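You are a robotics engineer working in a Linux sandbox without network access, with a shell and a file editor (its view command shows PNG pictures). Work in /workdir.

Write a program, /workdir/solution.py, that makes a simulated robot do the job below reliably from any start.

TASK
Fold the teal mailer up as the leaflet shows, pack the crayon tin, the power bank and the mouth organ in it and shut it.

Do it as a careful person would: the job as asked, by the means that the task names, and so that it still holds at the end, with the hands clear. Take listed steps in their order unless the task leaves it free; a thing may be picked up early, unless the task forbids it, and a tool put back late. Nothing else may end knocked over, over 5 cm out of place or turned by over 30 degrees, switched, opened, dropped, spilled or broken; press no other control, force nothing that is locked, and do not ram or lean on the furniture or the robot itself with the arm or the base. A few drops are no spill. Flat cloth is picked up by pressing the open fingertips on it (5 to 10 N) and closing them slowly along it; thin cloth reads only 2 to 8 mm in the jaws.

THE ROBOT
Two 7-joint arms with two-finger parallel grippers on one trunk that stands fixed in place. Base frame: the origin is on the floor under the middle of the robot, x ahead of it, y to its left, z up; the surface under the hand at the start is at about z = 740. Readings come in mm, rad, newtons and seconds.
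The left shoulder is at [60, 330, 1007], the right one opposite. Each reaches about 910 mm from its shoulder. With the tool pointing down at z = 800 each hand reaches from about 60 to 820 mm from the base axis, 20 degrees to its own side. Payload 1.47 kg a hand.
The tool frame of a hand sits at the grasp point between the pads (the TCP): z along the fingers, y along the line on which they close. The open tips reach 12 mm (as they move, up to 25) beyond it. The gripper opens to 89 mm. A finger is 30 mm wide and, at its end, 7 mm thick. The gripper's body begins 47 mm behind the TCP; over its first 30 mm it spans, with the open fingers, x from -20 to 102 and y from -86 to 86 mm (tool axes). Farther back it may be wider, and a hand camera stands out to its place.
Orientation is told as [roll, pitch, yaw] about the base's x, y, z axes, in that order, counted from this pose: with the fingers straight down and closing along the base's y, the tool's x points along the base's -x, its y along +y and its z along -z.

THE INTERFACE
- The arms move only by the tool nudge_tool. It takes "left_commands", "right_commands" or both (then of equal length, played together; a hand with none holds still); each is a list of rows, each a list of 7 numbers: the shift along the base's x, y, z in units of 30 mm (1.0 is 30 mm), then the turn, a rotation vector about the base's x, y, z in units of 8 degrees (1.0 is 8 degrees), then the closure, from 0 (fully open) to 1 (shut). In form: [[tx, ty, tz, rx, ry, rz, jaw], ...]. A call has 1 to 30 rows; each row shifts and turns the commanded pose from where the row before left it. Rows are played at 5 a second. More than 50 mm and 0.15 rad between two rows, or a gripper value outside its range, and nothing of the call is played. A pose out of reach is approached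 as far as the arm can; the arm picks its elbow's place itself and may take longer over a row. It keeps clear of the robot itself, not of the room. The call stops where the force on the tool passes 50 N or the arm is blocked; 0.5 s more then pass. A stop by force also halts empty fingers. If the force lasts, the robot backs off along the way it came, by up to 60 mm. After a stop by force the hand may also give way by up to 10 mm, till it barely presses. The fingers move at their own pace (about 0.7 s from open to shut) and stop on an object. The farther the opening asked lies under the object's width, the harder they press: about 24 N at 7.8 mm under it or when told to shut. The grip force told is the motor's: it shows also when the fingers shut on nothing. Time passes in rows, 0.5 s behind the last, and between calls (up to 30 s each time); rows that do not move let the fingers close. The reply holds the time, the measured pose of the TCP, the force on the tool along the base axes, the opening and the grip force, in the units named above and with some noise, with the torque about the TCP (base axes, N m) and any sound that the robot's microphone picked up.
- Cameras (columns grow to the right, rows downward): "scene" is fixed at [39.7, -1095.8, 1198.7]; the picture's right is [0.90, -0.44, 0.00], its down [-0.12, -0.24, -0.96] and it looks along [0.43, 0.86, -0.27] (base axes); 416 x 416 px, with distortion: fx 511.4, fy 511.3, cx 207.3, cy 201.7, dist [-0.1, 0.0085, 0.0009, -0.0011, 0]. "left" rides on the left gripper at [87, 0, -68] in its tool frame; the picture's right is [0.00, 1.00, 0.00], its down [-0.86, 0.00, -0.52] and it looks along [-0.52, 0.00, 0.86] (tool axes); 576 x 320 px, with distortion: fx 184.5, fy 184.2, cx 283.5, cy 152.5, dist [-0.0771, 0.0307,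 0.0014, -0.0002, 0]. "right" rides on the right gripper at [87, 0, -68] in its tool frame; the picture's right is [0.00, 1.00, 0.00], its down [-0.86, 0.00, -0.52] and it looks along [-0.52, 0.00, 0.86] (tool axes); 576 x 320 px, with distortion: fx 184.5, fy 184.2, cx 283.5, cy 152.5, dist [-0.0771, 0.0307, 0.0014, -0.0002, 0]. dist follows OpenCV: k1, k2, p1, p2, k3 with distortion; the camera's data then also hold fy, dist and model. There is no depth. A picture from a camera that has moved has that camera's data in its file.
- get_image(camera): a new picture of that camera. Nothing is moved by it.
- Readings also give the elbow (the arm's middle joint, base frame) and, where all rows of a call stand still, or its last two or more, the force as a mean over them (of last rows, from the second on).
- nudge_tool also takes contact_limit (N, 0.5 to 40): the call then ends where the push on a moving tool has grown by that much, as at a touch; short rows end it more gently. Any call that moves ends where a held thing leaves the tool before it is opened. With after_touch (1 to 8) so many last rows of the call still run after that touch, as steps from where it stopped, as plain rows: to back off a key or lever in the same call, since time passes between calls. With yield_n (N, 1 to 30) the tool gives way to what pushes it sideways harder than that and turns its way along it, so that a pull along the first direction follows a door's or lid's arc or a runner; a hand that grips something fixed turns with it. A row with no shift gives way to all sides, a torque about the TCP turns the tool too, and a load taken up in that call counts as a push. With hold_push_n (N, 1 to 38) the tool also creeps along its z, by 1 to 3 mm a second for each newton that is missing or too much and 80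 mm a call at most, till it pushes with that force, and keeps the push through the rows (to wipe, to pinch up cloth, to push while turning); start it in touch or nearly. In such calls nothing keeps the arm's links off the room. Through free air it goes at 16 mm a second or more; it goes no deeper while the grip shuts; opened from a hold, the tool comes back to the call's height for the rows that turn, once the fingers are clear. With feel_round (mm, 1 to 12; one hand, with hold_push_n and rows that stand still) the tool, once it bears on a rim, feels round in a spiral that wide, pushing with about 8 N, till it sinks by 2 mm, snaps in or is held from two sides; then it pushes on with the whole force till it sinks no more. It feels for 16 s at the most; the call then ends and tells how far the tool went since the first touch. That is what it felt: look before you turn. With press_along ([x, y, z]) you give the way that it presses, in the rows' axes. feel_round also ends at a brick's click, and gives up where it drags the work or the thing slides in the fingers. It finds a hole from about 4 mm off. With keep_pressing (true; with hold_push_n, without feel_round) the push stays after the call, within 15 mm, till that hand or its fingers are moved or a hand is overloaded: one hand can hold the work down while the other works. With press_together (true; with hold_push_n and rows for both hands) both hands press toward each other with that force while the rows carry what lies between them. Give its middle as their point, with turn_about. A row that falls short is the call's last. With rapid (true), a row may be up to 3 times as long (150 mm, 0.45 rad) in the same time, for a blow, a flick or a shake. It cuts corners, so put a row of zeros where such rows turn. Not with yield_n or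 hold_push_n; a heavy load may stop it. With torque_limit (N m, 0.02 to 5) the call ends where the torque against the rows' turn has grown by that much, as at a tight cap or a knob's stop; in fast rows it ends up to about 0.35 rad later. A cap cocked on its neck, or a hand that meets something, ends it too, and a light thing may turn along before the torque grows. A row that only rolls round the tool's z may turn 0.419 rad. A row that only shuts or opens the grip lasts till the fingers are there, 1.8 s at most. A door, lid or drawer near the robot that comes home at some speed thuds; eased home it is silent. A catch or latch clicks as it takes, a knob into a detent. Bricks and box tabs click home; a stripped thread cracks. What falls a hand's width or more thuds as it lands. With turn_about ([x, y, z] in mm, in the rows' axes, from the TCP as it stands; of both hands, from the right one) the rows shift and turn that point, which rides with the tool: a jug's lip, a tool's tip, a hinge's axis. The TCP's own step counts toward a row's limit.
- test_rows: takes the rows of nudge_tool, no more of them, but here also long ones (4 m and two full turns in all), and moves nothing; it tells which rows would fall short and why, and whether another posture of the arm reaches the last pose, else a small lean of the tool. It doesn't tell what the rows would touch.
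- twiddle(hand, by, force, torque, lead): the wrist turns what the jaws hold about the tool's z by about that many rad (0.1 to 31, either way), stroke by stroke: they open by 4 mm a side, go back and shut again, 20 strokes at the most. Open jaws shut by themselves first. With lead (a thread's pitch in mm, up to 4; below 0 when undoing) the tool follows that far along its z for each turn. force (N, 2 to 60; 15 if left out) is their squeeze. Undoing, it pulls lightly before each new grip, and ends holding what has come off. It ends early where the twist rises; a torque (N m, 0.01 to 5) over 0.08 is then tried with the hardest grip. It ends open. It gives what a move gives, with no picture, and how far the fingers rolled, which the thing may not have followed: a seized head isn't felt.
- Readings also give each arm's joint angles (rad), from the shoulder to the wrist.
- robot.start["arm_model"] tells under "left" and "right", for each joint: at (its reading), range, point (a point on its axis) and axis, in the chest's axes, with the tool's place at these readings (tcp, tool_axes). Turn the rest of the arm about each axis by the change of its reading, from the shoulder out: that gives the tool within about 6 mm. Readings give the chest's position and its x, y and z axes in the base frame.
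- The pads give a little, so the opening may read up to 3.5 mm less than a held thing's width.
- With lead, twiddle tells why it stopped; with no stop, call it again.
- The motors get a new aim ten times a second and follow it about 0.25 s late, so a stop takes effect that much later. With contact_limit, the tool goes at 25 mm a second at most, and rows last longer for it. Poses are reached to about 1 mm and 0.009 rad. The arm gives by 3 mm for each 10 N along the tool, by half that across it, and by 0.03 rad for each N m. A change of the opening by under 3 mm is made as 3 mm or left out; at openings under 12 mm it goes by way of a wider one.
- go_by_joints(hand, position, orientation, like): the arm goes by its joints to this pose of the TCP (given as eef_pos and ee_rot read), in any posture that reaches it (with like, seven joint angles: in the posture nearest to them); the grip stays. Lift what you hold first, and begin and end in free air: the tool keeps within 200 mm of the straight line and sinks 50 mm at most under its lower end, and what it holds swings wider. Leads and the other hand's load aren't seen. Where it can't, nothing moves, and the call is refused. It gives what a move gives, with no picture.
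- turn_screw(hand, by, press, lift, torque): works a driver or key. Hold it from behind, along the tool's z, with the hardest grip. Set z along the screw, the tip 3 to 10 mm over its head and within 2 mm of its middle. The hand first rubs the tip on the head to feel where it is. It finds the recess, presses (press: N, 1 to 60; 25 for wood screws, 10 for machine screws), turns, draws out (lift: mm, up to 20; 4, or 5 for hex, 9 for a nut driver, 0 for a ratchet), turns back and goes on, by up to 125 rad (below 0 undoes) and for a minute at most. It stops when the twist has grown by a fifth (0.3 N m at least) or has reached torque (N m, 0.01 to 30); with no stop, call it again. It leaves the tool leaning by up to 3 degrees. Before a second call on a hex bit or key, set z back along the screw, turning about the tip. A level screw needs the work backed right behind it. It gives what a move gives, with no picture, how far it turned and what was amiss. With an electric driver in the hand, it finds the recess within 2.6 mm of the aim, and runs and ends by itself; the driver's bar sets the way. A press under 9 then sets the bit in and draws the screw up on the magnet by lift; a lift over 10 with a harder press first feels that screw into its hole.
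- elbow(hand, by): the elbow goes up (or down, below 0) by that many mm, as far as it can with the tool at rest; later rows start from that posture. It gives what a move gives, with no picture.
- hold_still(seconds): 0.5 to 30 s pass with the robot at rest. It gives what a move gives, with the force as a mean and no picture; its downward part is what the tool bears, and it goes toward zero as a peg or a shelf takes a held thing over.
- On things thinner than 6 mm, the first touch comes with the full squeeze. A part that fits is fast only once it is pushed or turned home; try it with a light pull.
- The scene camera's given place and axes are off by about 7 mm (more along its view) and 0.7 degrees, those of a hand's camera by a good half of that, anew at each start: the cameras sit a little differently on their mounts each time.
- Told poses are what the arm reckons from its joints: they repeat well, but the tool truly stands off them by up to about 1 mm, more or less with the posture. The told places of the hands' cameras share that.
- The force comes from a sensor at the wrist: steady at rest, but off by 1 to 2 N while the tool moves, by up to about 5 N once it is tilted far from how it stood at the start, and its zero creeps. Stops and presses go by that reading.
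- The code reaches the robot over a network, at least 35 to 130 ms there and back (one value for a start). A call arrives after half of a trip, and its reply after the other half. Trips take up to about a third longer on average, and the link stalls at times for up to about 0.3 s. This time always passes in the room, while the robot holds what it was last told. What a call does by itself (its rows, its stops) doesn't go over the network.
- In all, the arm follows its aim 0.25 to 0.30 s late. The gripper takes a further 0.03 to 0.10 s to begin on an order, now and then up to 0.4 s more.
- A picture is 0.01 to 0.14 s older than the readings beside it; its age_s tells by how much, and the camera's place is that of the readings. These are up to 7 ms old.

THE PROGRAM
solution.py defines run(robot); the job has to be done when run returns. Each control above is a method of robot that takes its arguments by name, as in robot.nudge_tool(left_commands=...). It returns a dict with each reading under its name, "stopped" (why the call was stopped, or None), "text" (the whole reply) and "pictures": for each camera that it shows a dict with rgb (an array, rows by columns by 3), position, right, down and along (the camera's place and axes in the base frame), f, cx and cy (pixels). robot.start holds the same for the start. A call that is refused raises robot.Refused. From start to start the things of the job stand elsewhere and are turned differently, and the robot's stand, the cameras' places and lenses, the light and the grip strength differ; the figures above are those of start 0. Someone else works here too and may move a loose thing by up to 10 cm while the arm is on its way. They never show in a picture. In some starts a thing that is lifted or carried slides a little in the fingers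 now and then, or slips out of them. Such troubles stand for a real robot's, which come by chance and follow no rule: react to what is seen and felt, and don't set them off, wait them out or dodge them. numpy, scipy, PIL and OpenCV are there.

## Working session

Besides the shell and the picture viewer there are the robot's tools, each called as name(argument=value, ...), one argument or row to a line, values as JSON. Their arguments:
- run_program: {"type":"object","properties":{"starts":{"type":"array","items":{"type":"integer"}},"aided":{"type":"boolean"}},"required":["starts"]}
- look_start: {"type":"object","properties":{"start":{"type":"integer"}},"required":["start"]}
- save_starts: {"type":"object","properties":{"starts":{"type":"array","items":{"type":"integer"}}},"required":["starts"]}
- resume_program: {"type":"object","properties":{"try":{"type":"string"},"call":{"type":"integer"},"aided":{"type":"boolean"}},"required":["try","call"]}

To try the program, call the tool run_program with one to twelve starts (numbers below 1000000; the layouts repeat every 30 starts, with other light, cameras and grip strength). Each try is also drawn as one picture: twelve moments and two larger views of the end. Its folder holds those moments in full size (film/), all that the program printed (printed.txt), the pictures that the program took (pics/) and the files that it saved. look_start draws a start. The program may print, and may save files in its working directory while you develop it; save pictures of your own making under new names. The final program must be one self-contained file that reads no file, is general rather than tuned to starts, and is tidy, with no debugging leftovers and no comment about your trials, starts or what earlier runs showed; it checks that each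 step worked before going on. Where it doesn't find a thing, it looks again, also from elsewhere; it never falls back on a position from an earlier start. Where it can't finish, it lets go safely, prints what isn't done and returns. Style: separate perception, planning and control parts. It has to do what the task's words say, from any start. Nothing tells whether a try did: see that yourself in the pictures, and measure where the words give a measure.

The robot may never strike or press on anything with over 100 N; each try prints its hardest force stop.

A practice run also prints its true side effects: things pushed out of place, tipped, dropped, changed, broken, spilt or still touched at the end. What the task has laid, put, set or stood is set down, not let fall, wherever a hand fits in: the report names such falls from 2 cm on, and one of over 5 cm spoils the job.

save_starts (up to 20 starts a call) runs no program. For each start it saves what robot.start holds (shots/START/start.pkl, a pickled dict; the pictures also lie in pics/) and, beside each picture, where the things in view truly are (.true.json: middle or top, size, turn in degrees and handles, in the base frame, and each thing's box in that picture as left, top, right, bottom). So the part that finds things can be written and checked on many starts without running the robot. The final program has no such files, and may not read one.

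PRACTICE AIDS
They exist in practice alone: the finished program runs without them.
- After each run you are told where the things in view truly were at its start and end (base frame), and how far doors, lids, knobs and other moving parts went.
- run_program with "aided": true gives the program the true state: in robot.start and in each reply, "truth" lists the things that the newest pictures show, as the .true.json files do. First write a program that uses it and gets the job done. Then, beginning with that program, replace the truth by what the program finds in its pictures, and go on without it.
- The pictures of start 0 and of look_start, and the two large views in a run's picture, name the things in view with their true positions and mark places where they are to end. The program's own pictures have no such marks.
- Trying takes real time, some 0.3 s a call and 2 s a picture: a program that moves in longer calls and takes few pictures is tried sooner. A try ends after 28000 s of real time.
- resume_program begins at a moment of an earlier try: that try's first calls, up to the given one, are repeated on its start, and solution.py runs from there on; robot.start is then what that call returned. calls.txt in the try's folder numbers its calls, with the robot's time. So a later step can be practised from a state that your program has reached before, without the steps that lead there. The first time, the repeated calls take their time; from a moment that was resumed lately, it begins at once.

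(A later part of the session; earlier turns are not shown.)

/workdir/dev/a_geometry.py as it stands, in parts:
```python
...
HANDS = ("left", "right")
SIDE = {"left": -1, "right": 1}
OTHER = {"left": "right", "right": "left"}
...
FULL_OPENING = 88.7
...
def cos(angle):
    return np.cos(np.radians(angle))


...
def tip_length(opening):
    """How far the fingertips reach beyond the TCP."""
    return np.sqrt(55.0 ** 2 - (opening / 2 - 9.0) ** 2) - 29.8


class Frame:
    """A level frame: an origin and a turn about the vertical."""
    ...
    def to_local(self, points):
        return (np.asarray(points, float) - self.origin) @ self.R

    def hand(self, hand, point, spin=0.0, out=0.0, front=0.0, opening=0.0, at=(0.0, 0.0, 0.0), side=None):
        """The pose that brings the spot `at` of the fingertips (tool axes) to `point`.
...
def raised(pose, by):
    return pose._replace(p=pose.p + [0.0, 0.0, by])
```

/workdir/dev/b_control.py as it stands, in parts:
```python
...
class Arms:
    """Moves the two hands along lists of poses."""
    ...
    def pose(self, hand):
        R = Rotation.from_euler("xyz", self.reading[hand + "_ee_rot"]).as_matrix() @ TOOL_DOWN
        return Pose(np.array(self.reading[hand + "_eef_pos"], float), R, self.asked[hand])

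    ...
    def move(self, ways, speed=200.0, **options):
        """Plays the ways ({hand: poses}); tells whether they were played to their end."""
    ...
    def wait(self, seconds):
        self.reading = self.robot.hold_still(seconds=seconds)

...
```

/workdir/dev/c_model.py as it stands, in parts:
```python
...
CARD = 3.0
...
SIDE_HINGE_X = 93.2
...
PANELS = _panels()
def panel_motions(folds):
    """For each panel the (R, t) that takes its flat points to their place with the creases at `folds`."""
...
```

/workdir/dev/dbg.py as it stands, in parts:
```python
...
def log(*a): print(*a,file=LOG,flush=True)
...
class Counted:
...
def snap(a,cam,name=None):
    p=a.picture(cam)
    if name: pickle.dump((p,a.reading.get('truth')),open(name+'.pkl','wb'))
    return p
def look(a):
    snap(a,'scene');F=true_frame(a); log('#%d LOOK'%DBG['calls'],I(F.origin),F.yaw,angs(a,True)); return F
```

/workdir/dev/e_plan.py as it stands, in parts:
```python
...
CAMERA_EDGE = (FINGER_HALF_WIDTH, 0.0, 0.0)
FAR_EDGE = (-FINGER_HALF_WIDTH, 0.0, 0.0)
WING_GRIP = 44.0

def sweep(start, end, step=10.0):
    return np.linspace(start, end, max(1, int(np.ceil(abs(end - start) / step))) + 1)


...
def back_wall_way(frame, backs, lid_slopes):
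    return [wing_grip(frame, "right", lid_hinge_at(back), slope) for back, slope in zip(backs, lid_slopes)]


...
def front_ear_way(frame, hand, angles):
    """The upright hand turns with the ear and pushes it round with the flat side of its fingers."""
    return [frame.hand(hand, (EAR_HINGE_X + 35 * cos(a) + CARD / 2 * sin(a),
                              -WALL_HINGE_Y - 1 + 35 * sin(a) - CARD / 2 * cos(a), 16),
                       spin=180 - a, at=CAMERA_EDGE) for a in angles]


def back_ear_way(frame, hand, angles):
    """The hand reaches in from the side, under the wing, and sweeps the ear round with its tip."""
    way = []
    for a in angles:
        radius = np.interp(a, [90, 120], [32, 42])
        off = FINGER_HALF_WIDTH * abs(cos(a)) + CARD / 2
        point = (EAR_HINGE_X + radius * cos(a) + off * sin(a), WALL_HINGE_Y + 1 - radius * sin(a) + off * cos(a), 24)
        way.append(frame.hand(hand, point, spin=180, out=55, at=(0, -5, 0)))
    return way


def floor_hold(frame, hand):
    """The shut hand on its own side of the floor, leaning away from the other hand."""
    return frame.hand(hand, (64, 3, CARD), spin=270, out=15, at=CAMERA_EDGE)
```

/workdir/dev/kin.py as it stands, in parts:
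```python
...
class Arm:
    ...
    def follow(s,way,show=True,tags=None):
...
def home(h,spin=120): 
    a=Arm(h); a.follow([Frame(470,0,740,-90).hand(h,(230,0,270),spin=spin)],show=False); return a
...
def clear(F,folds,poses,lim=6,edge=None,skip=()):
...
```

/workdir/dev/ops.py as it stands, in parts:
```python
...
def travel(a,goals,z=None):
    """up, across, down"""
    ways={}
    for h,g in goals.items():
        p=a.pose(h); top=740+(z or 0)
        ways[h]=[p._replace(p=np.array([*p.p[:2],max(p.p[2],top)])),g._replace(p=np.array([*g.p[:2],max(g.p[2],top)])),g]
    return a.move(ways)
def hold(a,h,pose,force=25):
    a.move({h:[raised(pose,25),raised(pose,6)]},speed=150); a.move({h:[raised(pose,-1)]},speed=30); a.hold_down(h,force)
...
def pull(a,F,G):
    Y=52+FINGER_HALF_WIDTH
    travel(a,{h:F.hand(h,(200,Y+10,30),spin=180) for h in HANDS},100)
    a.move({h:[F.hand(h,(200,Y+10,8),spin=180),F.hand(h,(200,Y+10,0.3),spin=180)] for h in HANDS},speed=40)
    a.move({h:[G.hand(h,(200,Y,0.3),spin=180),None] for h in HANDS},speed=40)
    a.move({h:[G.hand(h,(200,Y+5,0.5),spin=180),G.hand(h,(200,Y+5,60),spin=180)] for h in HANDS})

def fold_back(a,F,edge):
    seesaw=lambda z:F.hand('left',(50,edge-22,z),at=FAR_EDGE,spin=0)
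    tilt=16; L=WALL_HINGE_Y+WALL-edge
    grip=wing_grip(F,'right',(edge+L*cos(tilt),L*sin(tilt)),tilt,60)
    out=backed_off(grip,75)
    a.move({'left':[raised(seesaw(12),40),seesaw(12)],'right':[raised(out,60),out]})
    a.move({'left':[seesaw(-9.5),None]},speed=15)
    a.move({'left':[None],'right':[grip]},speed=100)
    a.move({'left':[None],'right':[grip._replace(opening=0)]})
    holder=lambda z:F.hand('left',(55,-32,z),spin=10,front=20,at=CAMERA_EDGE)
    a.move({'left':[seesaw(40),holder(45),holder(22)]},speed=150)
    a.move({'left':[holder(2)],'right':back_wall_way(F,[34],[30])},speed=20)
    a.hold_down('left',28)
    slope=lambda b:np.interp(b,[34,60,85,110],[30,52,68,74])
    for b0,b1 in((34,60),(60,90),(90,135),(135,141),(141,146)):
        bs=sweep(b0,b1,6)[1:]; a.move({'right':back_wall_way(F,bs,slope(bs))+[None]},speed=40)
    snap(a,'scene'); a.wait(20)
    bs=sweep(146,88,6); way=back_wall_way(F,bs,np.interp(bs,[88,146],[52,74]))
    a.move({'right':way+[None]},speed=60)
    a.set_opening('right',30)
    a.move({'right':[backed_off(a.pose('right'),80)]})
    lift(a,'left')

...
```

```bash
cd /workdir; ./lg
```

```text
#26 LOOK 366,-3,740 -88.0 bW=81 LbE=-13 RbE=-13
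#28 76s fold_front:431 l(-57,20,42) r(63,-141,31) M(0,0,1)y0 t0 Lid=-36
#29 77s hold:385 l(-58,20,9) 
#30 78s hold:385 l(-58,19,3) F(0,0,2) 
#33 82s hold:hold l(-57,20,3) F(-1,-1,29) M(1,0,1)y0 t0 
#34 84s fold_front:433 r(63,-122,-19) F(2,-4,1) M(1,1,1)y0 t0 fW=4
#35 86s fold_front:435 r(62,-114,18) F(1,-2,-2) M(1,2,1)y0 t0 fW=34
#36 89s fold_front:435 r(62,-73,51) F(0,-3,1) fW=86
#37 91s fold_front:435 r(62,-35,39) F(0,-1,3) fW=133
#38 92s fold_front:435 r(62,-29,32) F(1,-6,11) fW=143 LfE=-16 RfE=-16
#40 113s fold_front:wait LfE=-21 RfE=-21
#41 116s fold_front:437 r(62,-93,100) fW=86 LfE=-9 RfE=-9
#42 118s lift:387 l(-58,20,93) M(0,1,1)y0 t0 
#43 LOOK 367,-3,740 -88.0 bW=81 fW=86 LbE=-13 LfE=-9 Lid=-36 RbE=-13 RfE=-9
#45 127s travel:383 l(-48,4,86) r(107,-93,97) M(0,0,1)y0 t0 
#46 128s hold:385 l(-49,2,13) 
#47 129s hold:385 l(-49,3,7) 
#50 133s hold:hold l(-49,4,6) F(0,-1,26) M(1,0,1)y0 t0 
#51 135s fold_ears:444 r(109,-92,15) 
#52 141s fold_ears:445 r(66,-25,17) fW=82 RfE=151
#53 151s fold_ears:wait M(0,0,1)y0 t0 
#54 156s fold_ears:447 r(118,-31,86) RfE=90
#55 159s fold_ears:449 r(170,101,19) 
#56 161s fold_ears:450 r(103,91,20) F(4,0,-1) M(-1,3,2)y2 t0 bW=86 RbE=-5 RWg=7
#57 164s fold_ears:452 r(122,43,20) F(2,1,-1) M(-1,3,1)y2 t0 bW=90 RbE=51 RWg=1
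#58 165s fold_ears:452 r(94,25,20) F(2,-1,-0) bW=88 RbE=88
#59 166s fold_ears:452 r(77,17,20) F(2,0,-0) RbE=115
#60 168s fold_ears:452 r(62,26,20) F(1,-1,-0) bW=80 RbE=141
#62 179s fold_ears:wait 
#63 182s fold_ears:454 r(175,30,66) bW=77 RbE=84
#64 183s lift:387 l(-49,3,99) M(-1,2,1)y2 t0 
#65 LOOK 369,-2,740 -86.0 bW=77 fW=82 LbE=-13 LfE=-9 Lid=-36 RbE=84 RfE=90
#66 187s travel:383 r(48,3,87) l(-108,-92,96) M(0,0,1)y0 t0 
#67 188s hold:385 r(49,4,13) 
#68 189s hold:385 r(49,3,7) 
#70 192s hold:hold r(49,4,6) F(0,-1,23) 
#71 193s fold_ears:444 l(-109,-91,16) 
#72 200s fold_ears:445 l(-65,-27,16) LfE=151
#73 210s fold_ears:wait 
#74 214s fold_ears:447 l(-118,-30,86) LfE=90
#75 218s fold_ears:449 l(-170,99,20) 
#76 220s fold_ears:450 l(-102,91,21) F(-2,2,1) M(0,1,1)y0 t0 bW=81 LbE=-10 LWg=-2
#77 222s fold_ears:452 l(-124,43,19) bW=89 LbE=46
#78 224s fold_ears:452 l(-94,25,21) bW=87 LbE=90
#79 226s fold_ears:452 l(-77,17,20) bW=84 LbE=121
#80 227s fold_ears:452 l(-61,25,20) bW=77 LbE=147
#82 238s fold_ears:wait 
#83 241s fold_ears:454 l(-175,30,65) bW=75 LbE=87
#84 242s lift:387 r(49,3,98) M(1,0,1)y0 t0 
#85 LOOK 369,-3,740 -86.0 bW=75 fW=81 LbE=87 LfE=90 Lid=-36 RbE=84 RfE=90
```

```bash
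cd /workdir; ls runs | tail -3; cat dev/ops.py | tail -25
```

```text
020_start14
021_start14
022_start14
    a.move({'left':[raised(base,40)],'right':[F.hand('right',(230,0,150),spin=120),F.hand('right',(120,-120,100),spin=20,front=10),raised(start,50)]})
    hold(a,'left',base,30)
    a.move({'right':[start,None]+way},speed=100)
    for a0,a1 in((-12,30),(30,90),(90,135),(135,148)):
        a.move({'right':front_wall_way(F,sweep(a0,a1))+[None]},speed=50)
    snap(a,'scene'); a.wait(20)
    way=front_wall_way(F,sweep(148,68)); a.move({'right':way+[raised(way[-1],60)]},speed=80)
    lift(a,'left',90)

def fold_ears(a,F,h):
    o=OTHER[h]; base=floor_hold(F,o); way=front_ear_way(F,h,[-35])
    travel(a,{o:raised(base,80),h:raised(way[0],80)},130)
    hold(a,o,base,25)
    a.move({h:way+[None]})
    a.move({h:front_ear_way(F,h,sweep(-35,153,7)[1:])+[None]},speed=60)
    a.wait(10)
    way=front_ear_way(F,h,sweep(153,70,7)); a.move({h:way+[raised(way[-1],70)]},speed=100)
    way=back_ear_way(F,h,[-60]); out=way[0]._replace(p=way[0].p+F.R@[SIDE[h]*70,10,0])
    a.move({h:[F.hand(h,(200,-10,90),spin=150,out=20),raised(out,20),out,None]}); 
    a.move({h:[way[0]._replace(p=way[0].p+F.R@[SIDE[h]*0,10,0])]+way},speed=80)
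    for a0,a1 in((-60,45),(45,90),(90,125),(125,155)):
        a.move({h:back_ear_way(F,h,sweep(a0,a1,12)[1:])+[None]},speed=50)
    snap(a,'scene'); a.wait(10)
    way=back_ear_way(F,h,sweep(155,70,12)); a.move({h:way+[backed_off(way[-1],80)]},speed=100)
    lift(a,o,90)
```

View /workdir/runs/022_start14/film.png

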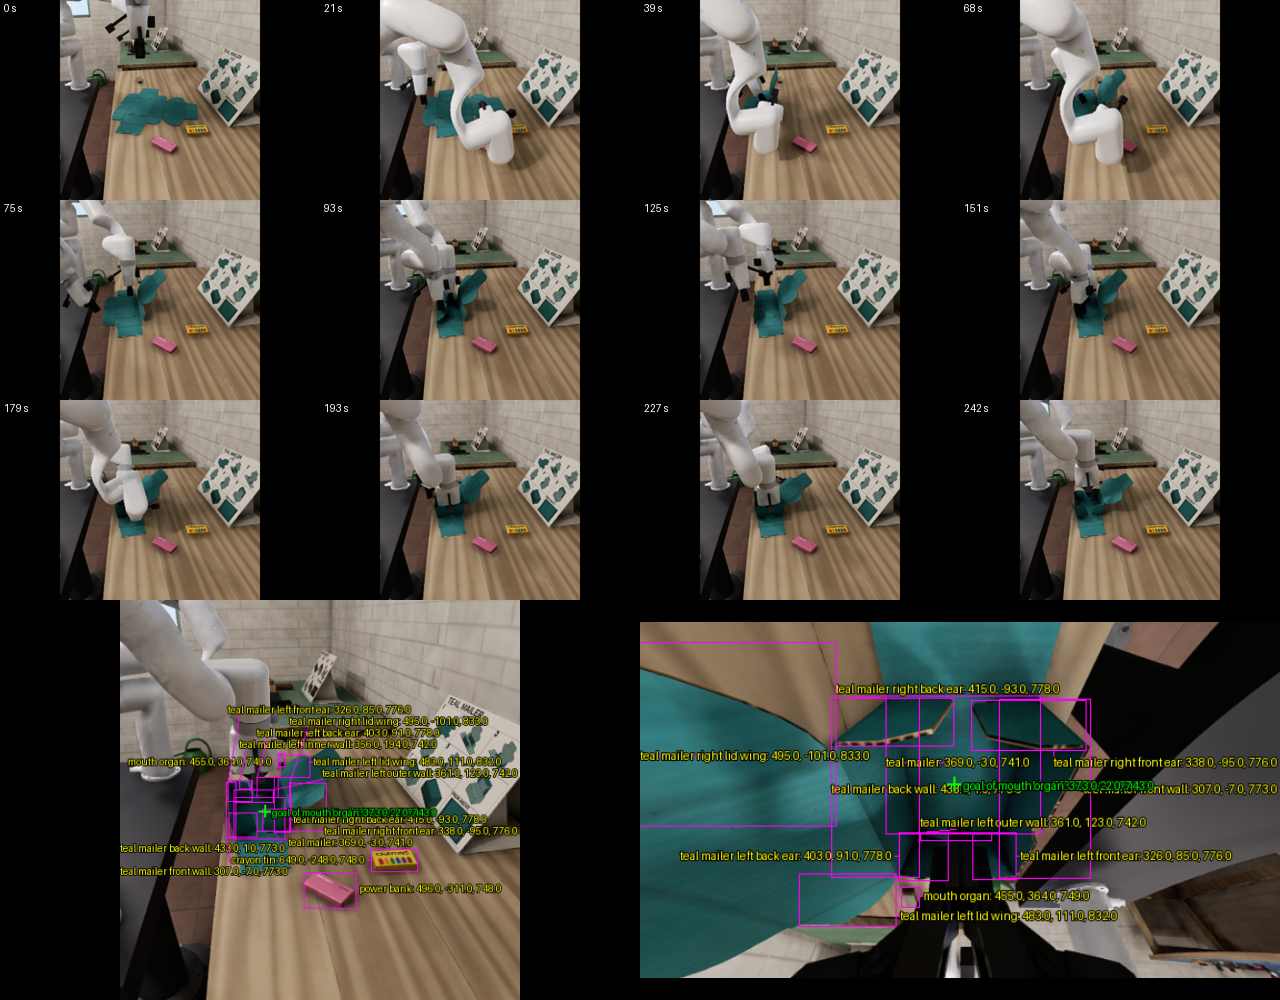

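```bash
cd /workdir
tail -3 runs/022_start14/calls.txt
```

```text
83 240.8 s nudge_tool
84 242.0 s nudge_tool
85 242.1 s get_image
```

```bash
cd /workdir; cat >> dev/e_plan.py <<'E'

def flap_point(outer, top, y, reach):
    """A point on the underside of the right inner wall, `reach` from its crease."""
    R, t = panel_motions({"right outer": outer, "right top": top})["right inner"]
    return R @ [PANELS["right inner"].hinge[0] + reach, y, 0.0] + t


def flap_lift_way(frame, hand, angles):
    """The pad of the open hand's outer finger lifts the strip of the side flap that overhangs the table."""
    return [frame.hand(hand, flap_point(min(a, 90), max(a - 90, 0), -47, 48), spin=180, out=28,
                       opening=FULL_OPENING, at=(0, FULL_OPENING / 2, 0)) for a in angles]


def flap_roll_way(frame, hand, states, opening=50.0):
    """The inner finger rolls the side flap over until its inner wall lies level."""
    return [frame.hand(hand, flap_point(outer, top, -8, 40), spin=180, front=10, opening=opening,
                       out=np.interp(outer + top, [100, 180], [25, 0]), at=(0, -opening / 2 - 2, 0))
            for outer, top in states]


def straddle(frame, hand, height, opening):
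    """The hand astride the side wall, its outer pad against the outer wall."""
    return frame.hand(hand, (SIDE_HINGE_X + 2.5, -8, height), spin=180, front=10, opening=opening,
                      at=(0, opening / 2, 0))
E
cat > /tmp/k3.py <<'E'
exec(open('/workdir/dev/kin.py').read())
for edge in(281,435):
    F=Frame(edge+25,0,740,-90); print('EDGE',edge)
    f={'back':80,'lid':-36,'front':82,**{s+' '+e+' ear':90 for s in HANDS for e in('front','back')}}
    H=floor_hold(F,'left'); home('left',180).follow([H])
    an=[-12,30,60,90,120,150]; way=flap_lift_way(F,'right',an); a=home('right',180); a.follow(way)
    if edge==281:
        for b,p in zip(an,way): print(b,clear(F,{**f,'right outer':min(max(b,0),90),'right top':max(b-90,0)},{'left':H,'right':p},edge=edge,skip=['floor']))
    S_=[(25,20),(45,30),(70,30),(90,30),(90,60),(90,90)]; way=flap_roll_way(F,'right',S_); a.follow(way)
    if edge==281:
        for b,p in zip(S_,way): print(b,clear(F,{**f,'right outer':b[0],'right top':b[1]},{'left':H,'right':p},edge=edge,skip=['floor']))
    way=[straddle(F,'right',28,50),straddle(F,'right',28,10)]; a.follow(way)
    if edge==281:
        for b,p in zip((45,90),way): print(b,clear(F,{**f,'back':90,'front':90,'right outer':90,'right top':90,'right inner':b},{'left':H,'right':p},edge=edge,skip=['floor']))
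E
python3 /tmp/k3.py
```

```text
EDGE 281
l 0 [31, 3, 18, 156, 42, 13, 99] margin 25 minJ6 13 err 0 wrist [234, 130, 1006]
r 0 [53, -8, -23, 172, 89, 21, -56] margin 8 minJ6 20 err 0 wrist [216, -237, 994]
r 1 [30, -38, -4, 179, 43, 34, -8] margin 2 minJ6 19 err 0 wrist [184, -270, 1055]
r 2 [31, -42, 4, 173, 42, 40, 3] margin 4 minJ6 36 err 0 wrist [183, -241, 1092]
r 3 [38, -34, 9, 166, 45, 34, 11] margin 10 minJ6 34 err 0 wrist [184, -190, 1104]
r 4 [43, -27, 10, 163, 48, 29, 12] margin 16 minJ6 29 err 0 wrist [185, -164, 1097]
r 5 [47, -19, 9, 161, 53, 23, 9] margin 19 minJ6 23 err 0 wrist [184, -140, 1079]
-12 l:housing/left front ear 4; l:housing/left back ear 4; r:finger/right inner -4
30 l:housing/left front ear 4; l:housing/left back ear 4; r:finger/right inner -8
60 l:housing/left front ear 4; l:housing/left back ear 4; r:finger/right inner -0
90 l:housing/left front ear 4; l:housing/left back ear 4; r:finger/right inner -0
120 l:housing/left front ear 4; l:housing/left back ear 4; r:finger/right inner -0; HANDS 23
150 l:housing/left front ear 4; l:housing/left back ear 4; r:finger/right inner 0; HANDS 15
r 0 [25, -33, -9, 180, 47, 22, -28] margin 1 minJ6 21 err 0 wrist [189, -292, 1034]
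r 1 [23, -39, 2, 179, 46, 29, -16] margin 1 minJ6 26 err 0 wrist [184, -272, 1058]
r 2 [28, -37, 8, 175, 48, 27, -7] margin 4 minJ6 27 err 0 wrist [183, -238, 1069]
r 3 [28, -31, 19, 169, 40, 24, 10] margin 9 minJ6 24 err 0 wrist [182, -195, 1074]
r 4 [23, -24, 28, 164, 23, 25, 30] margin 13 minJ6 24 err 0 wrist [189, -161, 1071]
r 5 [16, -16, 37, 158, 3, 28, 50] margin 19 minJ6 26 err 0 wrist [203, -131, 1065]
(25, 20) l:housing/left front ear 4; l:housing/left back ear 4; r:finger/right inner -5
(45, 30) l:housing/left front ear 4; l:housing/left back ear 4; r:finger/right inner -9
(70, 30) l:housing/left front ear 4; l:housing/left back ear 4; r:finger/right inner -3
(90, 30) l:housing/left front ear 4; l:housing/left back ear 4; r:finger/right inner -3
(90, 60) l:housing/left front ear 4; l:housing/left back ear 4; r:finger/right inner -2
(90, 90) l:housing/left front ear 4; l:housing/left back ear 4; r:finger/right outer 4; r:finger/right top 4; r:finger/right inner -2
r 0 [9, -6, 42, 159, -12, 20, 62] margin 22 minJ6 20 err 0 wrist [216, -137, 1027]
r 1 [11, -10, 39, 162, -5, 19, 55] margin 19 minJ6 19 err 0 wrist [208, -153, 1028]
45 l:housing/back 3; l:housing/lid 5; l:housing/left back ear 6; l:housing/left wing 4; r:finger/right front ear 4; r:finger/right back ear 4; r:finger/right outer 1; r:finger/right top 1; r:finger/right inner -0
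90 l:housing/back 3; l:housing/lid 5; l:housing/left back ear 6; l:housing/left wing 4; r:finger/right front ear 3; r:finger/right back ear 3; r:finger/right outer 1; r:finger/right top -1; r:finger/right inner -1
EDGE 435
l 0 [25, 20, 7, 131, 27, 24, 98] margin 48 minJ6 24 err 0 wrist [388, 129, 1006]
r 0 [25, 13, -9, 146, 68, 31, -46] margin 34 minJ6 31 err 0 wrist [361, -244, 991]
r 1 [26, -3, -11, 149, 48, 37, -24] margin 32 minJ6 32 err 0 wrist [344, -253, 1065]
r 2 [28, -8, -7, 146, 42, 39, -11] margin 33 minJ6 37 err 0 wrist [339, -223, 1101]
r 3 [31, -6, -2, 141, 42, 37, -3] margin 36 minJ6 37 err 0 wrist [337, -174, 1113]
r 4 [33, -2, 0, 139, 43, 35, -1] margin 41 minJ6 35 err 0 wrist [337, -148, 1105]
r 5 [35, 2, 1, 138, 46, 31, -2] margin 43 minJ6 31 err 0 wrist [337, -126, 1086]
r 0 [22, 1, -12, 149, 57, 28, -43] margin 32 minJ6 28 err 0 wrist [353, -278, 1043]
r 1 [24, -4, -9, 149, 50, 28, -31] margin 32 minJ6 28 err 0 wrist [345, -256, 1067]
r 2 [27, -4, -6, 147, 47, 27, -22] margin 33 minJ6 27 err 0 wrist [340, -221, 1078]
r 3 [29, -2, 0, 145, 31, 23, -1] margin 35 minJ6 23 err 0 wrist [334, -182, 1078]
r 4 [30, 2, 2, 141, 7, 24, 25] margin 37 minJ6 23 err 0 wrist [340, -156, 1072]
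r 5 [33, 7, 2, 136, -12, 29, 45] margin 41 minJ6 25 err 0 wrist [352, -127, 1064]
r 0 [34, 13, 1, 136, -15, 23, 48] margin 45 minJ6 23 err 0 wrist [355, -127, 1025]
r 1 [32, 11, 0, 139, -14, 22, 45] margin 42 minJ6 22 err 0 wrist [352, -145, 1026]
```

```bash
cd /workdir; python3 - <<'E'
s=open('dev/e_plan.py').read()
s=s.replace('''spin=180, front=10, opening=opening,
                       out=np.interp(outer + top, [100, 180], [25, 0]), at''','''spin=180, opening=opening,
                       front=np.interp(outer + top, [100, 180], [0, 10]),
                       out=np.interp(outer + top, [100, 180], [25, 0]), at''')
open('dev/e_plan.py','w').write(s)
E
cat >> dev/ops.py <<'E'

def lift_side(a,F,h):
    o=OTHER[h]; base=floor_hold(F,o); way=flap_lift_way(F,h,[-12]); out=way[0]._replace(p=way[0].p+F.R@[SIDE[h]*28,0,0])
    travel(a,{o:raised(base,80),h:raised(out,60)},130)
    hold(a,o,base,25)
    a.move({h:[out,None]+way},speed=80)
    for a0,a1 in((-12,20),(20,60),(60,90),(90,120),(120,150)):
        a.move({h:flap_lift_way(F,h,sweep(a0,a1)[1:])+[None]},speed=60)
    snap(a,'scene'); a.wait(3)
    a.move({h:flap_lift_way(F,h,sweep(150,40)[1:])},speed=100)
    p=a.pose(h); a.move({h:[p._replace(p=p.p+F.R@[SIDE[h]*120,0,0])]},speed=100)
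def roll_side(a,F,h):
    way=flap_roll_way(F,h,[(30,15)])
    a.move({h:[way[0]._replace(p=way[0].p+F.R@[SIDE[h]*25,-30,0])]}); a.move({h:way},speed=100)
    for ss in([(45,30),(60,30),(75,30)],[(90,30)],[(90,45),(90,60)],[(90,75),(90,90)]):
        a.move({h:flap_roll_way(F,h,ss)+[None]},speed=50)
    snap(a,'scene')
    for z in(60,45,28): a.move({h:[straddle(F,h,z,50),None]},speed=30)
    for o in(40,30,22,16): a.move({h:[straddle(F,h,28,o),None,None]},speed=30)
    snap(a,'scene');snap(a,h)
E
cat > dev/x4.py <<'E'
def run(robot):
    a=Arms(Counted(robot,85)); F=look(a); edge=281
    a.move({h:[raised(a.pose(h),60)] for h in HANDS})
    pull(a,F,Frame(edge+25,F.origin[1],740,-90))
    F=look(a); lift_side(a,F,'right'); roll_side(a,F,'right')
E
./mk dev/ops.py dev/x4.py
```

```text
(no output)
```

resume_program(
  try="022_start14",
  call=85,
  aided=true,
)

```text
start 14: the program ran to its end; ended at 305 s after 39 calls; force stops 1, the hardest at 50 N; side effects: lost mailer is still touched; lost mailer right side is still touched; lost mailer right inner is still touched; picture: runs/023_start14/film.png
truly, at the start (base frame, mm): teal mailer middle [439.0, 1.0, 741.0], turned -110.0 degrees; crayon tin middle [649.0, -248.0, 748.0], turned -6.0 degrees; teal mailer inside top [443.0, 0.0, 743.0], turned -110.0 degrees; power bank middle [496.0, -311.0, 748.0], turned 132.0 degrees; mouth organ middle [455.0, 364.0, 749.0], turned 91.0 degrees; teal mailer left outer wall middle [483.0, 119.0, 741.0], turned to -0.0 degrees (shut 90.0, open 0.0); teal mailer left front ear middle [397.0, 139.0, 741.0], turned to -0.0 degrees (shut 90.0, open 0.0); teal mailer left wall top middle [495.0, 153.0, 741.0], turned to 0.0 degrees (shut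 90.0, open 0.0); teal mailer left inner wall middle [507.0, 186.0, 741.0], turned to 0.0 degrees (shut 90.0, open 0.0); teal mailer left back ear middle [561.0, 79.0, 741.0], turned to 0.0 degrees (shut 90.0, open 0.0); teal mailer front wall middle [356.0, 32.0, 741.0], turned to 0.0 degrees (shut 90.0, open 0.0); teal mailer back wall middle [523.0, -30.0, 741.0], turned to -0.0 degrees (shut 90.0, open 0.0); teal mailer left lid wing middle [641.0, 39.0, 741.0], turned to 0.0 degrees (shut 90.0, open 0.0); teal mailer right wall top middle [383.0, -151.0, 741.0], turned to 0.0 degrees (shut 90.0, open 0.0); teal mailer right inner wall middle [371.0, -184.0, 741.0], turned to 0.0 degrees (shut 90.0, open 0.0); teal mailer right back ear middle [481.0, -137.0, 741.0], turned to 0.0 degrees (shut 90.0, open 0.0)
truly, at the end (base frame, mm): teal mailer middle [305.0, -9.0, 742.0], turned -89.0 degrees; crayon tin middle [649.0, -248.0, 748.0], turned -6.0 degrees; teal mailer inside top [309.0, -9.0, 743.0], turned -89.0 degrees; power bank middle [496.0, -311.0, 748.0], turned 132.0 degrees; mouth organ middle [455.0, 364.0, 749.0], turned 91.0 degrees; teal mailer right inner wall middle [305.0, -84.0, 783.0], turned to 113.8 degrees (shut 90.0, open 0.0); teal mailer right wall top middle [306.0, -100.0, 809.0], turned to 40.4 degrees (shut 90.0, open 0.0); teal mailer right outer wall middle [306.0, -102.0, 774.0], turned to 89.6 degrees (shut 90.0, open 0.0); teal mailer right front ear middle [269.0, -99.0, 776.0], turned to 89.5 degrees (shut 90.0, open 0.0); teal mailer left back ear middle [344.0, 83.0, 778.0], turned to 86.9 degrees (shut 90.0, open 0.0); teal mailer left front ear middle [267.0, 81.0, 776.0], turned to 89.9 degrees (shut 90.0, open 0.0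); teal mailer right back ear middle [346.0, -98.0, 778.0], turned to 89.4 degrees (shut 90.0, open 0.0); teal mailer left outer wall middle [303.0, 117.0, 742.0], turned to 0.1 degrees (shut 90.0, open 0.0); teal mailer back wall middle [369.0, -8.0, 773.0], turned to 75.2 degrees (shut 90.0, open 0.0); teal mailer front wall middle [243.0, -9.0, 773.0], turned to 80.7 degrees (shut 90.0, open 0.0); teal mailer left wall top middle [303.0, 153.0, 742.0], turned to -0.0 degrees (shut 90.0, open 0.0)
truly, parts that move: teal mailer left outer wall turns from 90 (shut) to 0 (open) degrees: -0 at the start, -0 to 1.4 on the way, 0.1 at the end; teal mailer left front ear turns from 90 (shut) to 0 (open) degrees: -0 at the start, -20.9 to 151.4 on the way, 89.9 at the end; teal mailer left wall top turns from 90 (shut) to 0 (open) degrees: 0 at the start, 0 to 0 on the way, -0 at the end; teal mailer left inner wall turns from 90 (shut) to 0 (open) degrees: 0 at the start, 0 to 0 on the way, 0 at the end; teal mailer left back ear turns from 90 (shut) to 0 (open) degrees: 0 at the start, -27.9 to 146.8 on the way, 86.9 at the end; teal mailer front wall turns from 90 (shut) to 0 (open) degrees: 0 at the start, -6.6 to 143.9 on the way, 80.7 at the end; teal mailer back wall turns from 90 (shut) to 0 (open) degrees: -0 at the start, -1.2 to 147.1 on the way, 75.2 at the end; teal mailer left lid wing turns from 90 (shut) to 0 (open) degrees: 0 at the start, -2.3 to 0 on the way, -1.4 at the end
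```

```bash
cd /workdir; ./lg
```

```text
#86 LOOK 369,-3,740 -86.0 bW=75 fW=81 LbE=87 LfE=90 RbE=84 RfE=90
#87 243s run:503 l(-176,31,125) r(48,3,159) M(0,0,1)y0 t0 Lid=-44
#88 247s travel:408 l(-201,78,30) r(200,77,29) 
#89 249s pull:426 l(-200,78,1) r(200,79,1) 
#90 252s pull:427 l(-199,19,0) r(200,-11,0) M(-5,-63,2)y-4 t0 
#91 253s pull:428 l(-199,24,60) r(200,-4,60) 
#92 LOOK 306,-2,740 -90.0 bW=75 fW=81 LbE=87 LfE=90 Lid=-44 RbE=84 RfE=90
#93 258s travel:408 l(-48,2,87) r(199,-47,56) o89 M(0,0,2)y0 t0 
#94 259s hold:410 l(-49,4,13) 
#95 260s hold:410 l(-50,3,7) F(-1,-1,4) M(0,0,1)y0 t0 
#98 264s hold:hold l(-50,3,6) F(0,-1,24) 
#99 266s lift_side:486 r(175,-45,-5) F(14,-2,-0) o89 J94,-28,-103,179,-31,-2,23 M(-2,0,1)y0 t0 
#100 268s lift_side:488 r(163,-48,63) o89 RiW=8 RoW=19 RWt=8
#101 271s lift_side:488 r(116,-47,126) o89 RoW=52
#102 273s lift_side:488 r(55,-47,142) o89 RoW=83
#103 274s lift_side:488 r(28,-46,136) F(2,-1,2) o89 RfE=97 RiW=11 RoW=91 RWt=13
#104 276s lift_side:488 r(7,-47,117) F(1,0,2) o89 RfE=103 RiW=14 RWt=42
#106 280s lift_side:wait RbE=98
#107 283s lift_side:490 r(146,-47,98) o89 RbE=84 RfE=90 RiW=1 RoW=50 RWt=21
#108 285s lift_side:491 r(267,-48,98) o89 
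#109 286s roll_side:494 r(233,-37,55) o50 RoW=49
#110 287s roll_side:494 r(208,-7,55) o50 
#111 290s roll_side:496 r(124,-9,100) o50 RbE=86 RoW=78 RWt=24
#112 292s roll_side:496 r(97,-7,99) o50 RbE=91 RiW=4 RoW=90 RWt=28
#113 293s roll_side:496 r(80,-8,88) F(1,1,2) o50 RbE=98 RfE=98 RiW=11 RWt=48
#114 295s roll_side:496 r(73,-8,69) F(0,1,3) o50 RbE=101 RfE=96 RiW=33 RWt=63
#116 296s roll_side:498 r(71,-8,60) F(0,1,4) o50 RfE=99 RiW=48 RoW=92 RWt=59
#117 298s roll_side:498 r(70,-8,45) F(0,0,4) o51 RbE=98 RiW=77 RWt=51
#118 299s roll_side:498 r(71,-8,28) F(-1,1,3) o50 RbE=94 RfE=91 RiW=94 RWt=45
#119 300s roll_side:499 r(73,-8,28) F(-5,0,1) o40 RbE=89 RiW=102 RoW=89 RWt=42
#120 302s roll_side:499 r(79,-8,28) F(-9,1,0) o34 M(0,0,1)y0 t0 RiW=110 RWt=39
#121 303s roll_side:499 r(84,-8,28) o30 M(4,-1,2)y1 t0 RiW=114 STOP stopped in row 4 (left hand): the force on the tool passed its limit a
#122 305s roll_side:499 r(87,-8,28) o29 M(6,-1,2)y1 t0 
```

```bash
cd /workdir; ls runs/023_start14/pics | tail; python3 - <<'E'
import cv2,glob
fs=sorted(glob.glob('/workdir/runs/023_start14/pics/*.png'))
a=cv2.imread(fs[-1]); b=cv2.imread(fs[-2]); print(fs[-2:])
a=cv2.resize(a,None,fx=2,fy=2,interpolation=cv2.INTER_CUBIC)
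cv2.imwrite('z.png',a)
E
```

```text
116_scene.json
116_scene.png
130_scene.json
130_scene.png
141_scene.json
141_scene.png
149_scene.json
149_scene.png
150_right.json
150_right.png
['/workdir/runs/023_start14/pics/149_scene.png', '/workdir/runs/023_start14/pics/150_right.png']
```

View /workdir/z.png

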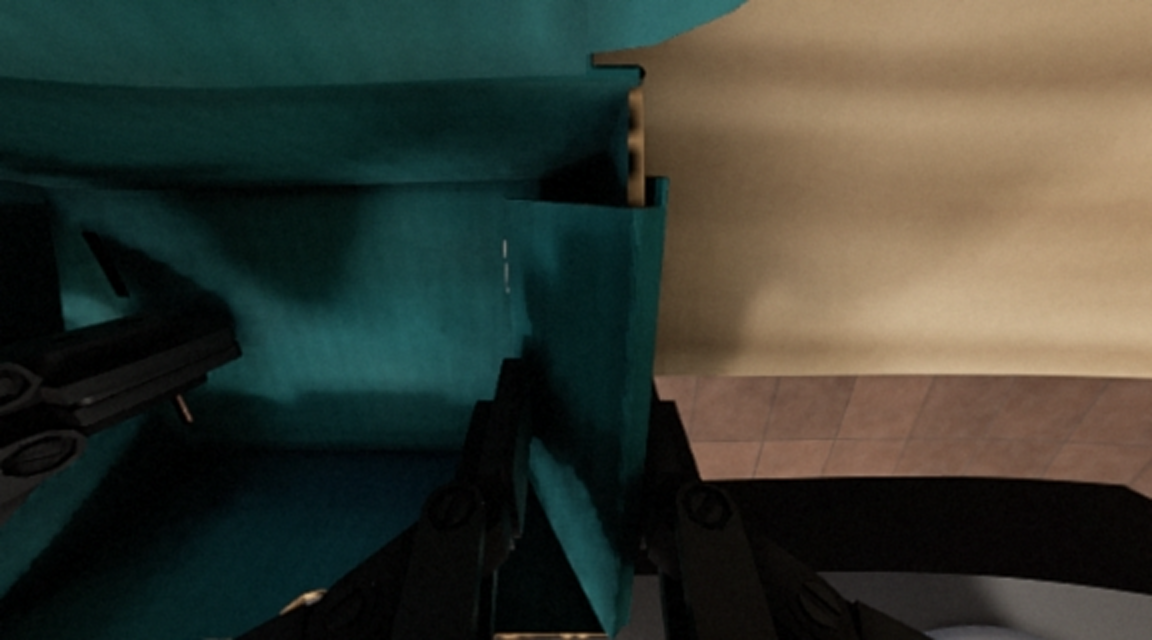

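```bash
cd /workdir
cat > dev/x4.py <<'E'
def rollpose(F,h,outer,top,reach,op,out,front):
    return F.hand(h,flap_point(outer,top,-8,reach),spin=180,opening=op,front=front,out=out,at=(0,-op/2-4,0))
def run(robot):
    a=Arms(Counted(robot,108)); F=look(a); h='right'; a.asked['left']=0; op=22
    way=[rollpose(F,h,35,15,40,op,25,-5)]
    a.move({h:[way[0]._replace(p=way[0].p+F.R@[SIDE[h]*25,0,10])]+way},speed=100)
    for ss in([(50,25,40,25,-5),(70,25,40,25,0),(90,25,38,25,0)],[(90,45,28,22,3)],[(90,65,20,15,6)],[(90,80,16,8,8)],[(90,90,15,4,10)]):
        a.move({h:[rollpose(F,h,s[0],s[1],s[2],op,s[3],s[4]) for s in ss]+[None]},speed=50)
    for z in(63,57,50,40,26): a.move({h:[straddle(F,h,z,op),None]},speed=20)
    snap(a,h)
    for o in(16,10,0): a.move({h:[straddle(F,h,26,max(o,10))._replace(opening=o),None,None]},speed=30)
    log(a.reading['text'])
    snap(a,h)
    a.move({h:[a.pose(h)._replace(opening=30),None]}); a.move({h:[raised(a.pose(h),70)]},speed=60); snap(a,h)
E
./mk dev/ops.py dev/x4.py
```

```text
(no output)
```

resume_program(
  try="023_start14",
  call=108,
  aided=true,
)

```text
start 14: the program ran to its end; ended at 309 s after 20 calls; force stops 0; side effects: lost mailer is still touched; lost mailer right inner is still touched; picture: runs/024_start14/film.png
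truly, at the start (base frame, mm): teal mailer middle [439.0, 1.0, 741.0], turned -110.0 degrees; crayon tin middle [649.0, -248.0, 748.0], turned -6.0 degrees; teal mailer inside top [443.0, 0.0, 743.0], turned -110.0 degrees; power bank middle [496.0, -311.0, 748.0], turned 132.0 degrees; mouth organ middle [455.0, 364.0, 749.0], turned 91.0 degrees; teal mailer left outer wall middle [483.0, 119.0, 741.0], turned to -0.0 degrees (shut 90.0, open 0.0); teal mailer left front ear middle [397.0, 139.0, 741.0], turned to -0.0 degrees (shut 90.0, open 0.0); teal mailer left wall top middle [495.0, 153.0, 741.0], turned to 0.0 degrees (shut 90.0, open 0.0); teal mailer left inner wall middle [507.0, 186.0, 741.0], turned to 0.0 degrees (shut 90.0, open 0.0); teal mailer left back ear middle [561.0, 79.0, 741.0], turned to 0.0 degrees (shut 90.0, open 0.0); teal mailer front wall middle [356.0, 32.0, 741.0], turned to 0.0 degrees (shut 90.0, open 0.0); teal mailer back wall middle [523.0, -30.0, 741.0], turned to -0.0 degrees (shut 90.0, open 0.0); teal mailer left lid wing middle [641.0, 39.0, 741.0], turned to 0.0 degrees (shut 90.0, open 0.0); teal mailer right wall top middle [383.0, -151.0, 741.0], turned to 0.0 degrees (shut 90.0, open 0.0); teal mailer right inner wall middle [371.0, -184.0, 741.0], turned to 0.0 degrees (shut 90.0, open 0.0); teal mailer right back ear middle [481.0, -137.0, 741.0], turned to 0.0 degrees (shut 90.0, open 0.0)
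truly, at the end (base frame, mm): teal mailer middle [301.0, -15.0, 741.0], turned -90.0 degrees; crayon tin middle [649.0, -248.0, 748.0], turned -6.0 degrees; teal mailer inside top [305.0, -15.0, 743.0], turned -90.0 degrees; power bank middle [496.0, -311.0, 748.0], turned 132.0 degrees; mouth organ middle [455.0, 364.0, 749.0], turned 91.0 degrees; teal mailer right wall top middle [300.0, -109.0, 809.0], turned to 43.5 degrees (shut 90.0, open 0.0); teal mailer right inner wall middle [300.0, -82.0, 791.0], turned to 89.5 degrees (shut 90.0, open 0.0); teal mailer left back ear middle [341.0, 76.0, 778.0], turned to 86.8 degrees (shut 90.0, open 0.0); teal mailer left front ear middle [265.0, 75.0, 776.0], turned to 89.9 degrees (shut 90.0, open 0.0); teal mailer right outer wall middle [300.0, -110.0, 774.0], turned to 87.6 degrees (shut 90.0, open 0.0); teal mailer right front ear middle [264.0, -105.0, 776.0], turned to 89.4 degrees (shut 90.0, open 0.0); teal mailer right back ear middle [340.0, -106.0, 778.0], turned to 88.8 degrees (shut 90.0, open 0.0); teal mailer left outer wall middle [301.0, 111.0, 742.0], turned to 0.1 degrees (shut 90.0, open 0.0); teal mailer back wall middle [365.0, -15.0, 773.0], turned to 75.8 degrees (shut 90.0, open 0.0); teal mailer front wall middle [239.0, -15.0, 773.0], turned to 81.1 degrees (shut 90.0, open 0.0); teal mailer left wall top middle [302.0, 147.0, 742.0], turned to -0.0 degrees (shut 90.0, open 0.0)
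truly, parts that move: teal mailer left outer wall turns from 90 (shut) to 0 (open) degrees: -0 at the start, -0 to 0.1 on the way, 0.1 at the end; teal mailer left front ear turns from 90 (shut) to 0 (open) degrees: -0 at the start, -0 to 90.1 on the way, 89.9 at the end; teal mailer left wall top turns from 90 (shut) to 0 (open) degrees: 0 at the start, 0 to 0 on the way, -0 at the end; teal mailer left inner wall turns from 90 (shut) to 0 (open) degrees: 0 at the start, 0 to 0 on the way, 0 at the end; teal mailer left back ear turns from 90 (shut) to 0 (open) degrees: 0 at the start, 0 to 87 on the way, 86.8 at the end; teal mailer front wall turns from 90 (shut) to 0 (open) degrees: 0 at the start, 0 to 81.1 on the way, 81.1 at the end; teal mailer back wall turns from 90 (shut) to 0 (open) degrees: -0 at the start, -0 to 75.8 on the way, 75.8 at the end; teal mailer left lid wing turns from 90 (shut) to 0 (open) degrees: 0 at the start, -1.5 to 0 on the way, -1.4 at the end
```

```bash
cd /workdir; ./lg | cut -c1-200
```

```text
#109 LOOK 306,0,740 -90.0 bW=74 fW=81 LbE=87 LfE=90 Lid=-43 RfE=90
#110 287s run:506 r(191,-8,66) o21 M(0,0,1)y0 t0 RbE=84 RoW=49 RWt=21
#111 290s run:508 r(90,-8,103) o21 RbE=89 RiW=3 RoW=89 RWt=26
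#112 291s run:508 r(83,-7,87) F(1,0,2) o21 RbE=93 RiW=8 RoW=90 RWt=38
#113 293s run:508 r(83,-7,77) F(0,1,5) o22 RbE=96 RiW=12 RWt=55
#114 294s run:508 r(86,-8,71) F(0,1,6) o21 RbE=94 RiW=23 RoW=88 RWt=68
#115 295s run:508 r(85,-8,68) F(-1,-1,9) o22 RiW=46 RWt=61
#116 296s run:509 r(85,-8,63) F(0,1,9) o22 RbE=92 RiW=76 RoW=89 RWt=53
#117 297s run:509 r(84,-8,60) F(-1,-2,16) o24 RiW=89 RWt=49
#118 298s run:509 r(82,-7,56) F(1,-3,30) o28 RiW=101 RWt=44
#119 300s run:509 r(79,-4,41) F(-13,5,22) o42 RbE=89 RiW=107 RWt=41
#120 302s run:509 r(85,-7,24) F(-18,11,10) o50 M(8,-4,2)y-1 t0 RiW=109 RWt=39
#122 303s run:511 r(89,-10,25) F(-21,8,4) o50 M(11,-6,2)y-2 t0 
#123 304s run:511 r(91,-10,27) F(-21,6,1) o49 M(14,-7,1)y-1 t0 bW=75 RiW=111
#124 306s run:511 r(92,-10,27) F(-19,3,1) o49 M(15,-6,1)y-1 t0 
clock: 305.6
left_eef_pos: [306.5, 47.8, 770.2]
left_ee_rot: [0.014, -0.281, -1.578]
left_ft_force: [-4.0, -10.3, 23.5]
left_mean force: [-4.09, -10.33, 23.59]
left_still pressing with: 25
left_moment: [-0.14, 0.15, 0.02]
left_opening: 0.0
left_finger_force: 22.3
left_joint angles: [0.862, 0.066, 0.031, 2.704, 0.86, 0.216, 1.63]
left_elbow: [106.0, 274.0, 1296.0]
right_eef_pos: [292.4, -92.4, 789.8]
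right_ee_rot: [0.003, 0.175, -3.14]
right_ft_force: [2.7, 19.3, 0.6]
right_mean force: [2.64, 19.49, 0.53]
right_moment: [-0.19, 0.23, -0.53]
right_opening: 48.8
right_finger_force: 18.5
right_joint angles: [1.471, -0.15, -0.702, 2.805, -0.609, 0.393, 1.326]
right_elbow: [93.0, -337.9, 1303.0]
right joints allow a turn about the tool's z of: [1.745, -4.712]
chest position: [-0.3, 0.2, 1007.0]
chest axes: [[1.0, 0.0, 0.0003], [0.0, 1.0, -0.0002], [-0.0003, 0.0002, 1.0]]
#126 308s run:514 r(92,-9,27) F(0,2,1) o48 RWt=37
#127 309s run:514 r(101,-13,58) F(0,0,2) o31 M(15,-5,1)y0 t0 RiW=91 RWt=44 STOP stopped in row 4 (right hand): the held thing left the tool; the comma
```

```bash
cd /workdir
python3 - <<'E'
s=open('dev/e_plan.py').read()
s=s.replace('WING_GRIP = 44.0','WING_GRIP = 60.0')
s=s.replace('''- CARD / 2 * cos(a), 16),''','''- CARD / 2 * cos(a), 7),''')
s=s.replace('''        radius = np.interp(a, [90, 120], [32, 42])''','''        radius = np.interp(a, [20, 60, 90, 120], [42, 32, 32, 42])''')
s=s.replace('''off * cos(a), 24)
        way.append(frame.hand(hand, point, spin=180, out=55, at=(0, -5, 0)))''','''off * cos(a),
                 np.interp(a, [20, 80], [24, 16]))
        way.append(frame.hand(hand, point, spin=180, out=np.interp(a, [20, 80], [58, 50]), at=(0, -5, 0)))''')
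s=s.replace('''-47, 48), spin=180, out=28,
''','''-50, 48), spin=180, out=28, front=-10,
''')
open('dev/e_plan.py','w').write(s)
s=open('dev/ops.py').read()
s=s.replace("(55,-32,z),spin=10,front=20","(55,-42,z),spin=10,front=20")
s=s.replace("slope=lambda b:np.interp(b,[34,60,85,110],[30,52,68,74])","slope=lambda b:np.interp(b,[34,60,85,110,156],[30,52,68,74,82])")
s=s.replace("((34,60),(60,90),(90,135),(135,141),(141,146))","((34,90),(90,135),(135,146),(146,151),(151,156))")
s=s.replace("bs=sweep(146,88,6); way=back_wall_way(F,bs,np.interp(bs,[88,146],[52,74]))","bs=sweep(156,92,6); way=back_wall_way(F,bs,np.interp(bs,[92,156],[56,82]))")
s=s.replace("((-12,30),(30,90),(90,135),(135,148))","((-12,135),(135,148),(148,153))").replace("sweep(148,68)","sweep(153,68)")
s=s.replace("sweep(-35,153,7)","sweep(-35,151,7)").replace("sweep(153,70,7)","sweep(151,70,7)")
s=s.replace("way=back_ear_way(F,h,[-60])","way=back_ear_way(F,h,[-62])")
open('dev/ops.py','w').write(s)
E
cat > /tmp/k4.py <<'E'
exec(open('/workdir/dev/kin.py').read())
F=Frame(368,0,740,-90); edge=281
hold=F.hand('left',(55,-42,3),spin=10,front=20,at=CAMERA_EDGE)
backs=[110,146,156]; sl=[74,80,82]; way=back_wall_way(F,backs,sl)
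for b,s,p,e in zip(backs,sl,way,(0,-27,-60)): print(b,clear(F,{'back':b,'lid':s-b,'right wing':6,'right back ear':e,'left back ear':e},{'left':hold,'right':p},edge=edge))
f={'back':86,'lid':-42,'front':88,'right front ear':90}
an=[-62,-33,0,20,45,90,125,155]; way=back_ear_way(F,'right',an)
for b,p in zip(an,way): print(b,np.round(F.to_local(p.p+p.R[:,2]*tip_length(0))),clear(F,{**f,'right back ear':max(b,-33)},{'left':floor_hold(F,'left'),'right':p},edge=edge,skip=['floor']))
an=[-35,-15,45,90,125,151]; way=front_ear_way(F,'right',an)
for b,p in zip(an,way): print(b,clear(F,{**f,'right front ear':max(b,-20),'right back ear':-33},{'left':floor_hold(F,'left'),'right':p},edge=edge,skip=['floor']))
E
python3 /tmp/k4.py
```

```text
110 l:finger/floor 0; r:finger/right wing -3
146 l:finger/floor 0; r:finger/right wing -3
156 l:finger/floor 0; r:finger/right wing -3
-62 [104.  99.  20.] r:finger/right back ear -6; r:finger/right wing 5; r:housing/right wing -1
-33 [120.  93.  20.] r:finger/right back ear -10
0 [135.  75.  20.] r:finger/right back ear -2
20 [138.  58.  20.] r:finger/right back ear -0
45 [127.  41.  17.] r:finger/right back ear 0
90 [95. 25. 12.] r:finger/right back ear -0; r:finger/right outer 5
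125 [78. 17. 12.] r:finger/right front ear 6; r:finger/right back ear 1
155 [62. 25. 12.] r:finger/right back ear 0
-35 r:finger/front -2; r:finger/right front ear -1
-15 r:finger/front -2; r:finger/right front ear -1
45 r:finger/front -1; r:finger/right front ear -1; r:finger/right outer 4
90 r:finger/front -0; r:finger/right front ear -0; r:finger/right outer 4; HANDS 20
125 r:finger/front 1; r:finger/right front ear -0; r:finger/right outer 4
151 r:finger/front 1; r:finger/right front ear -1
```

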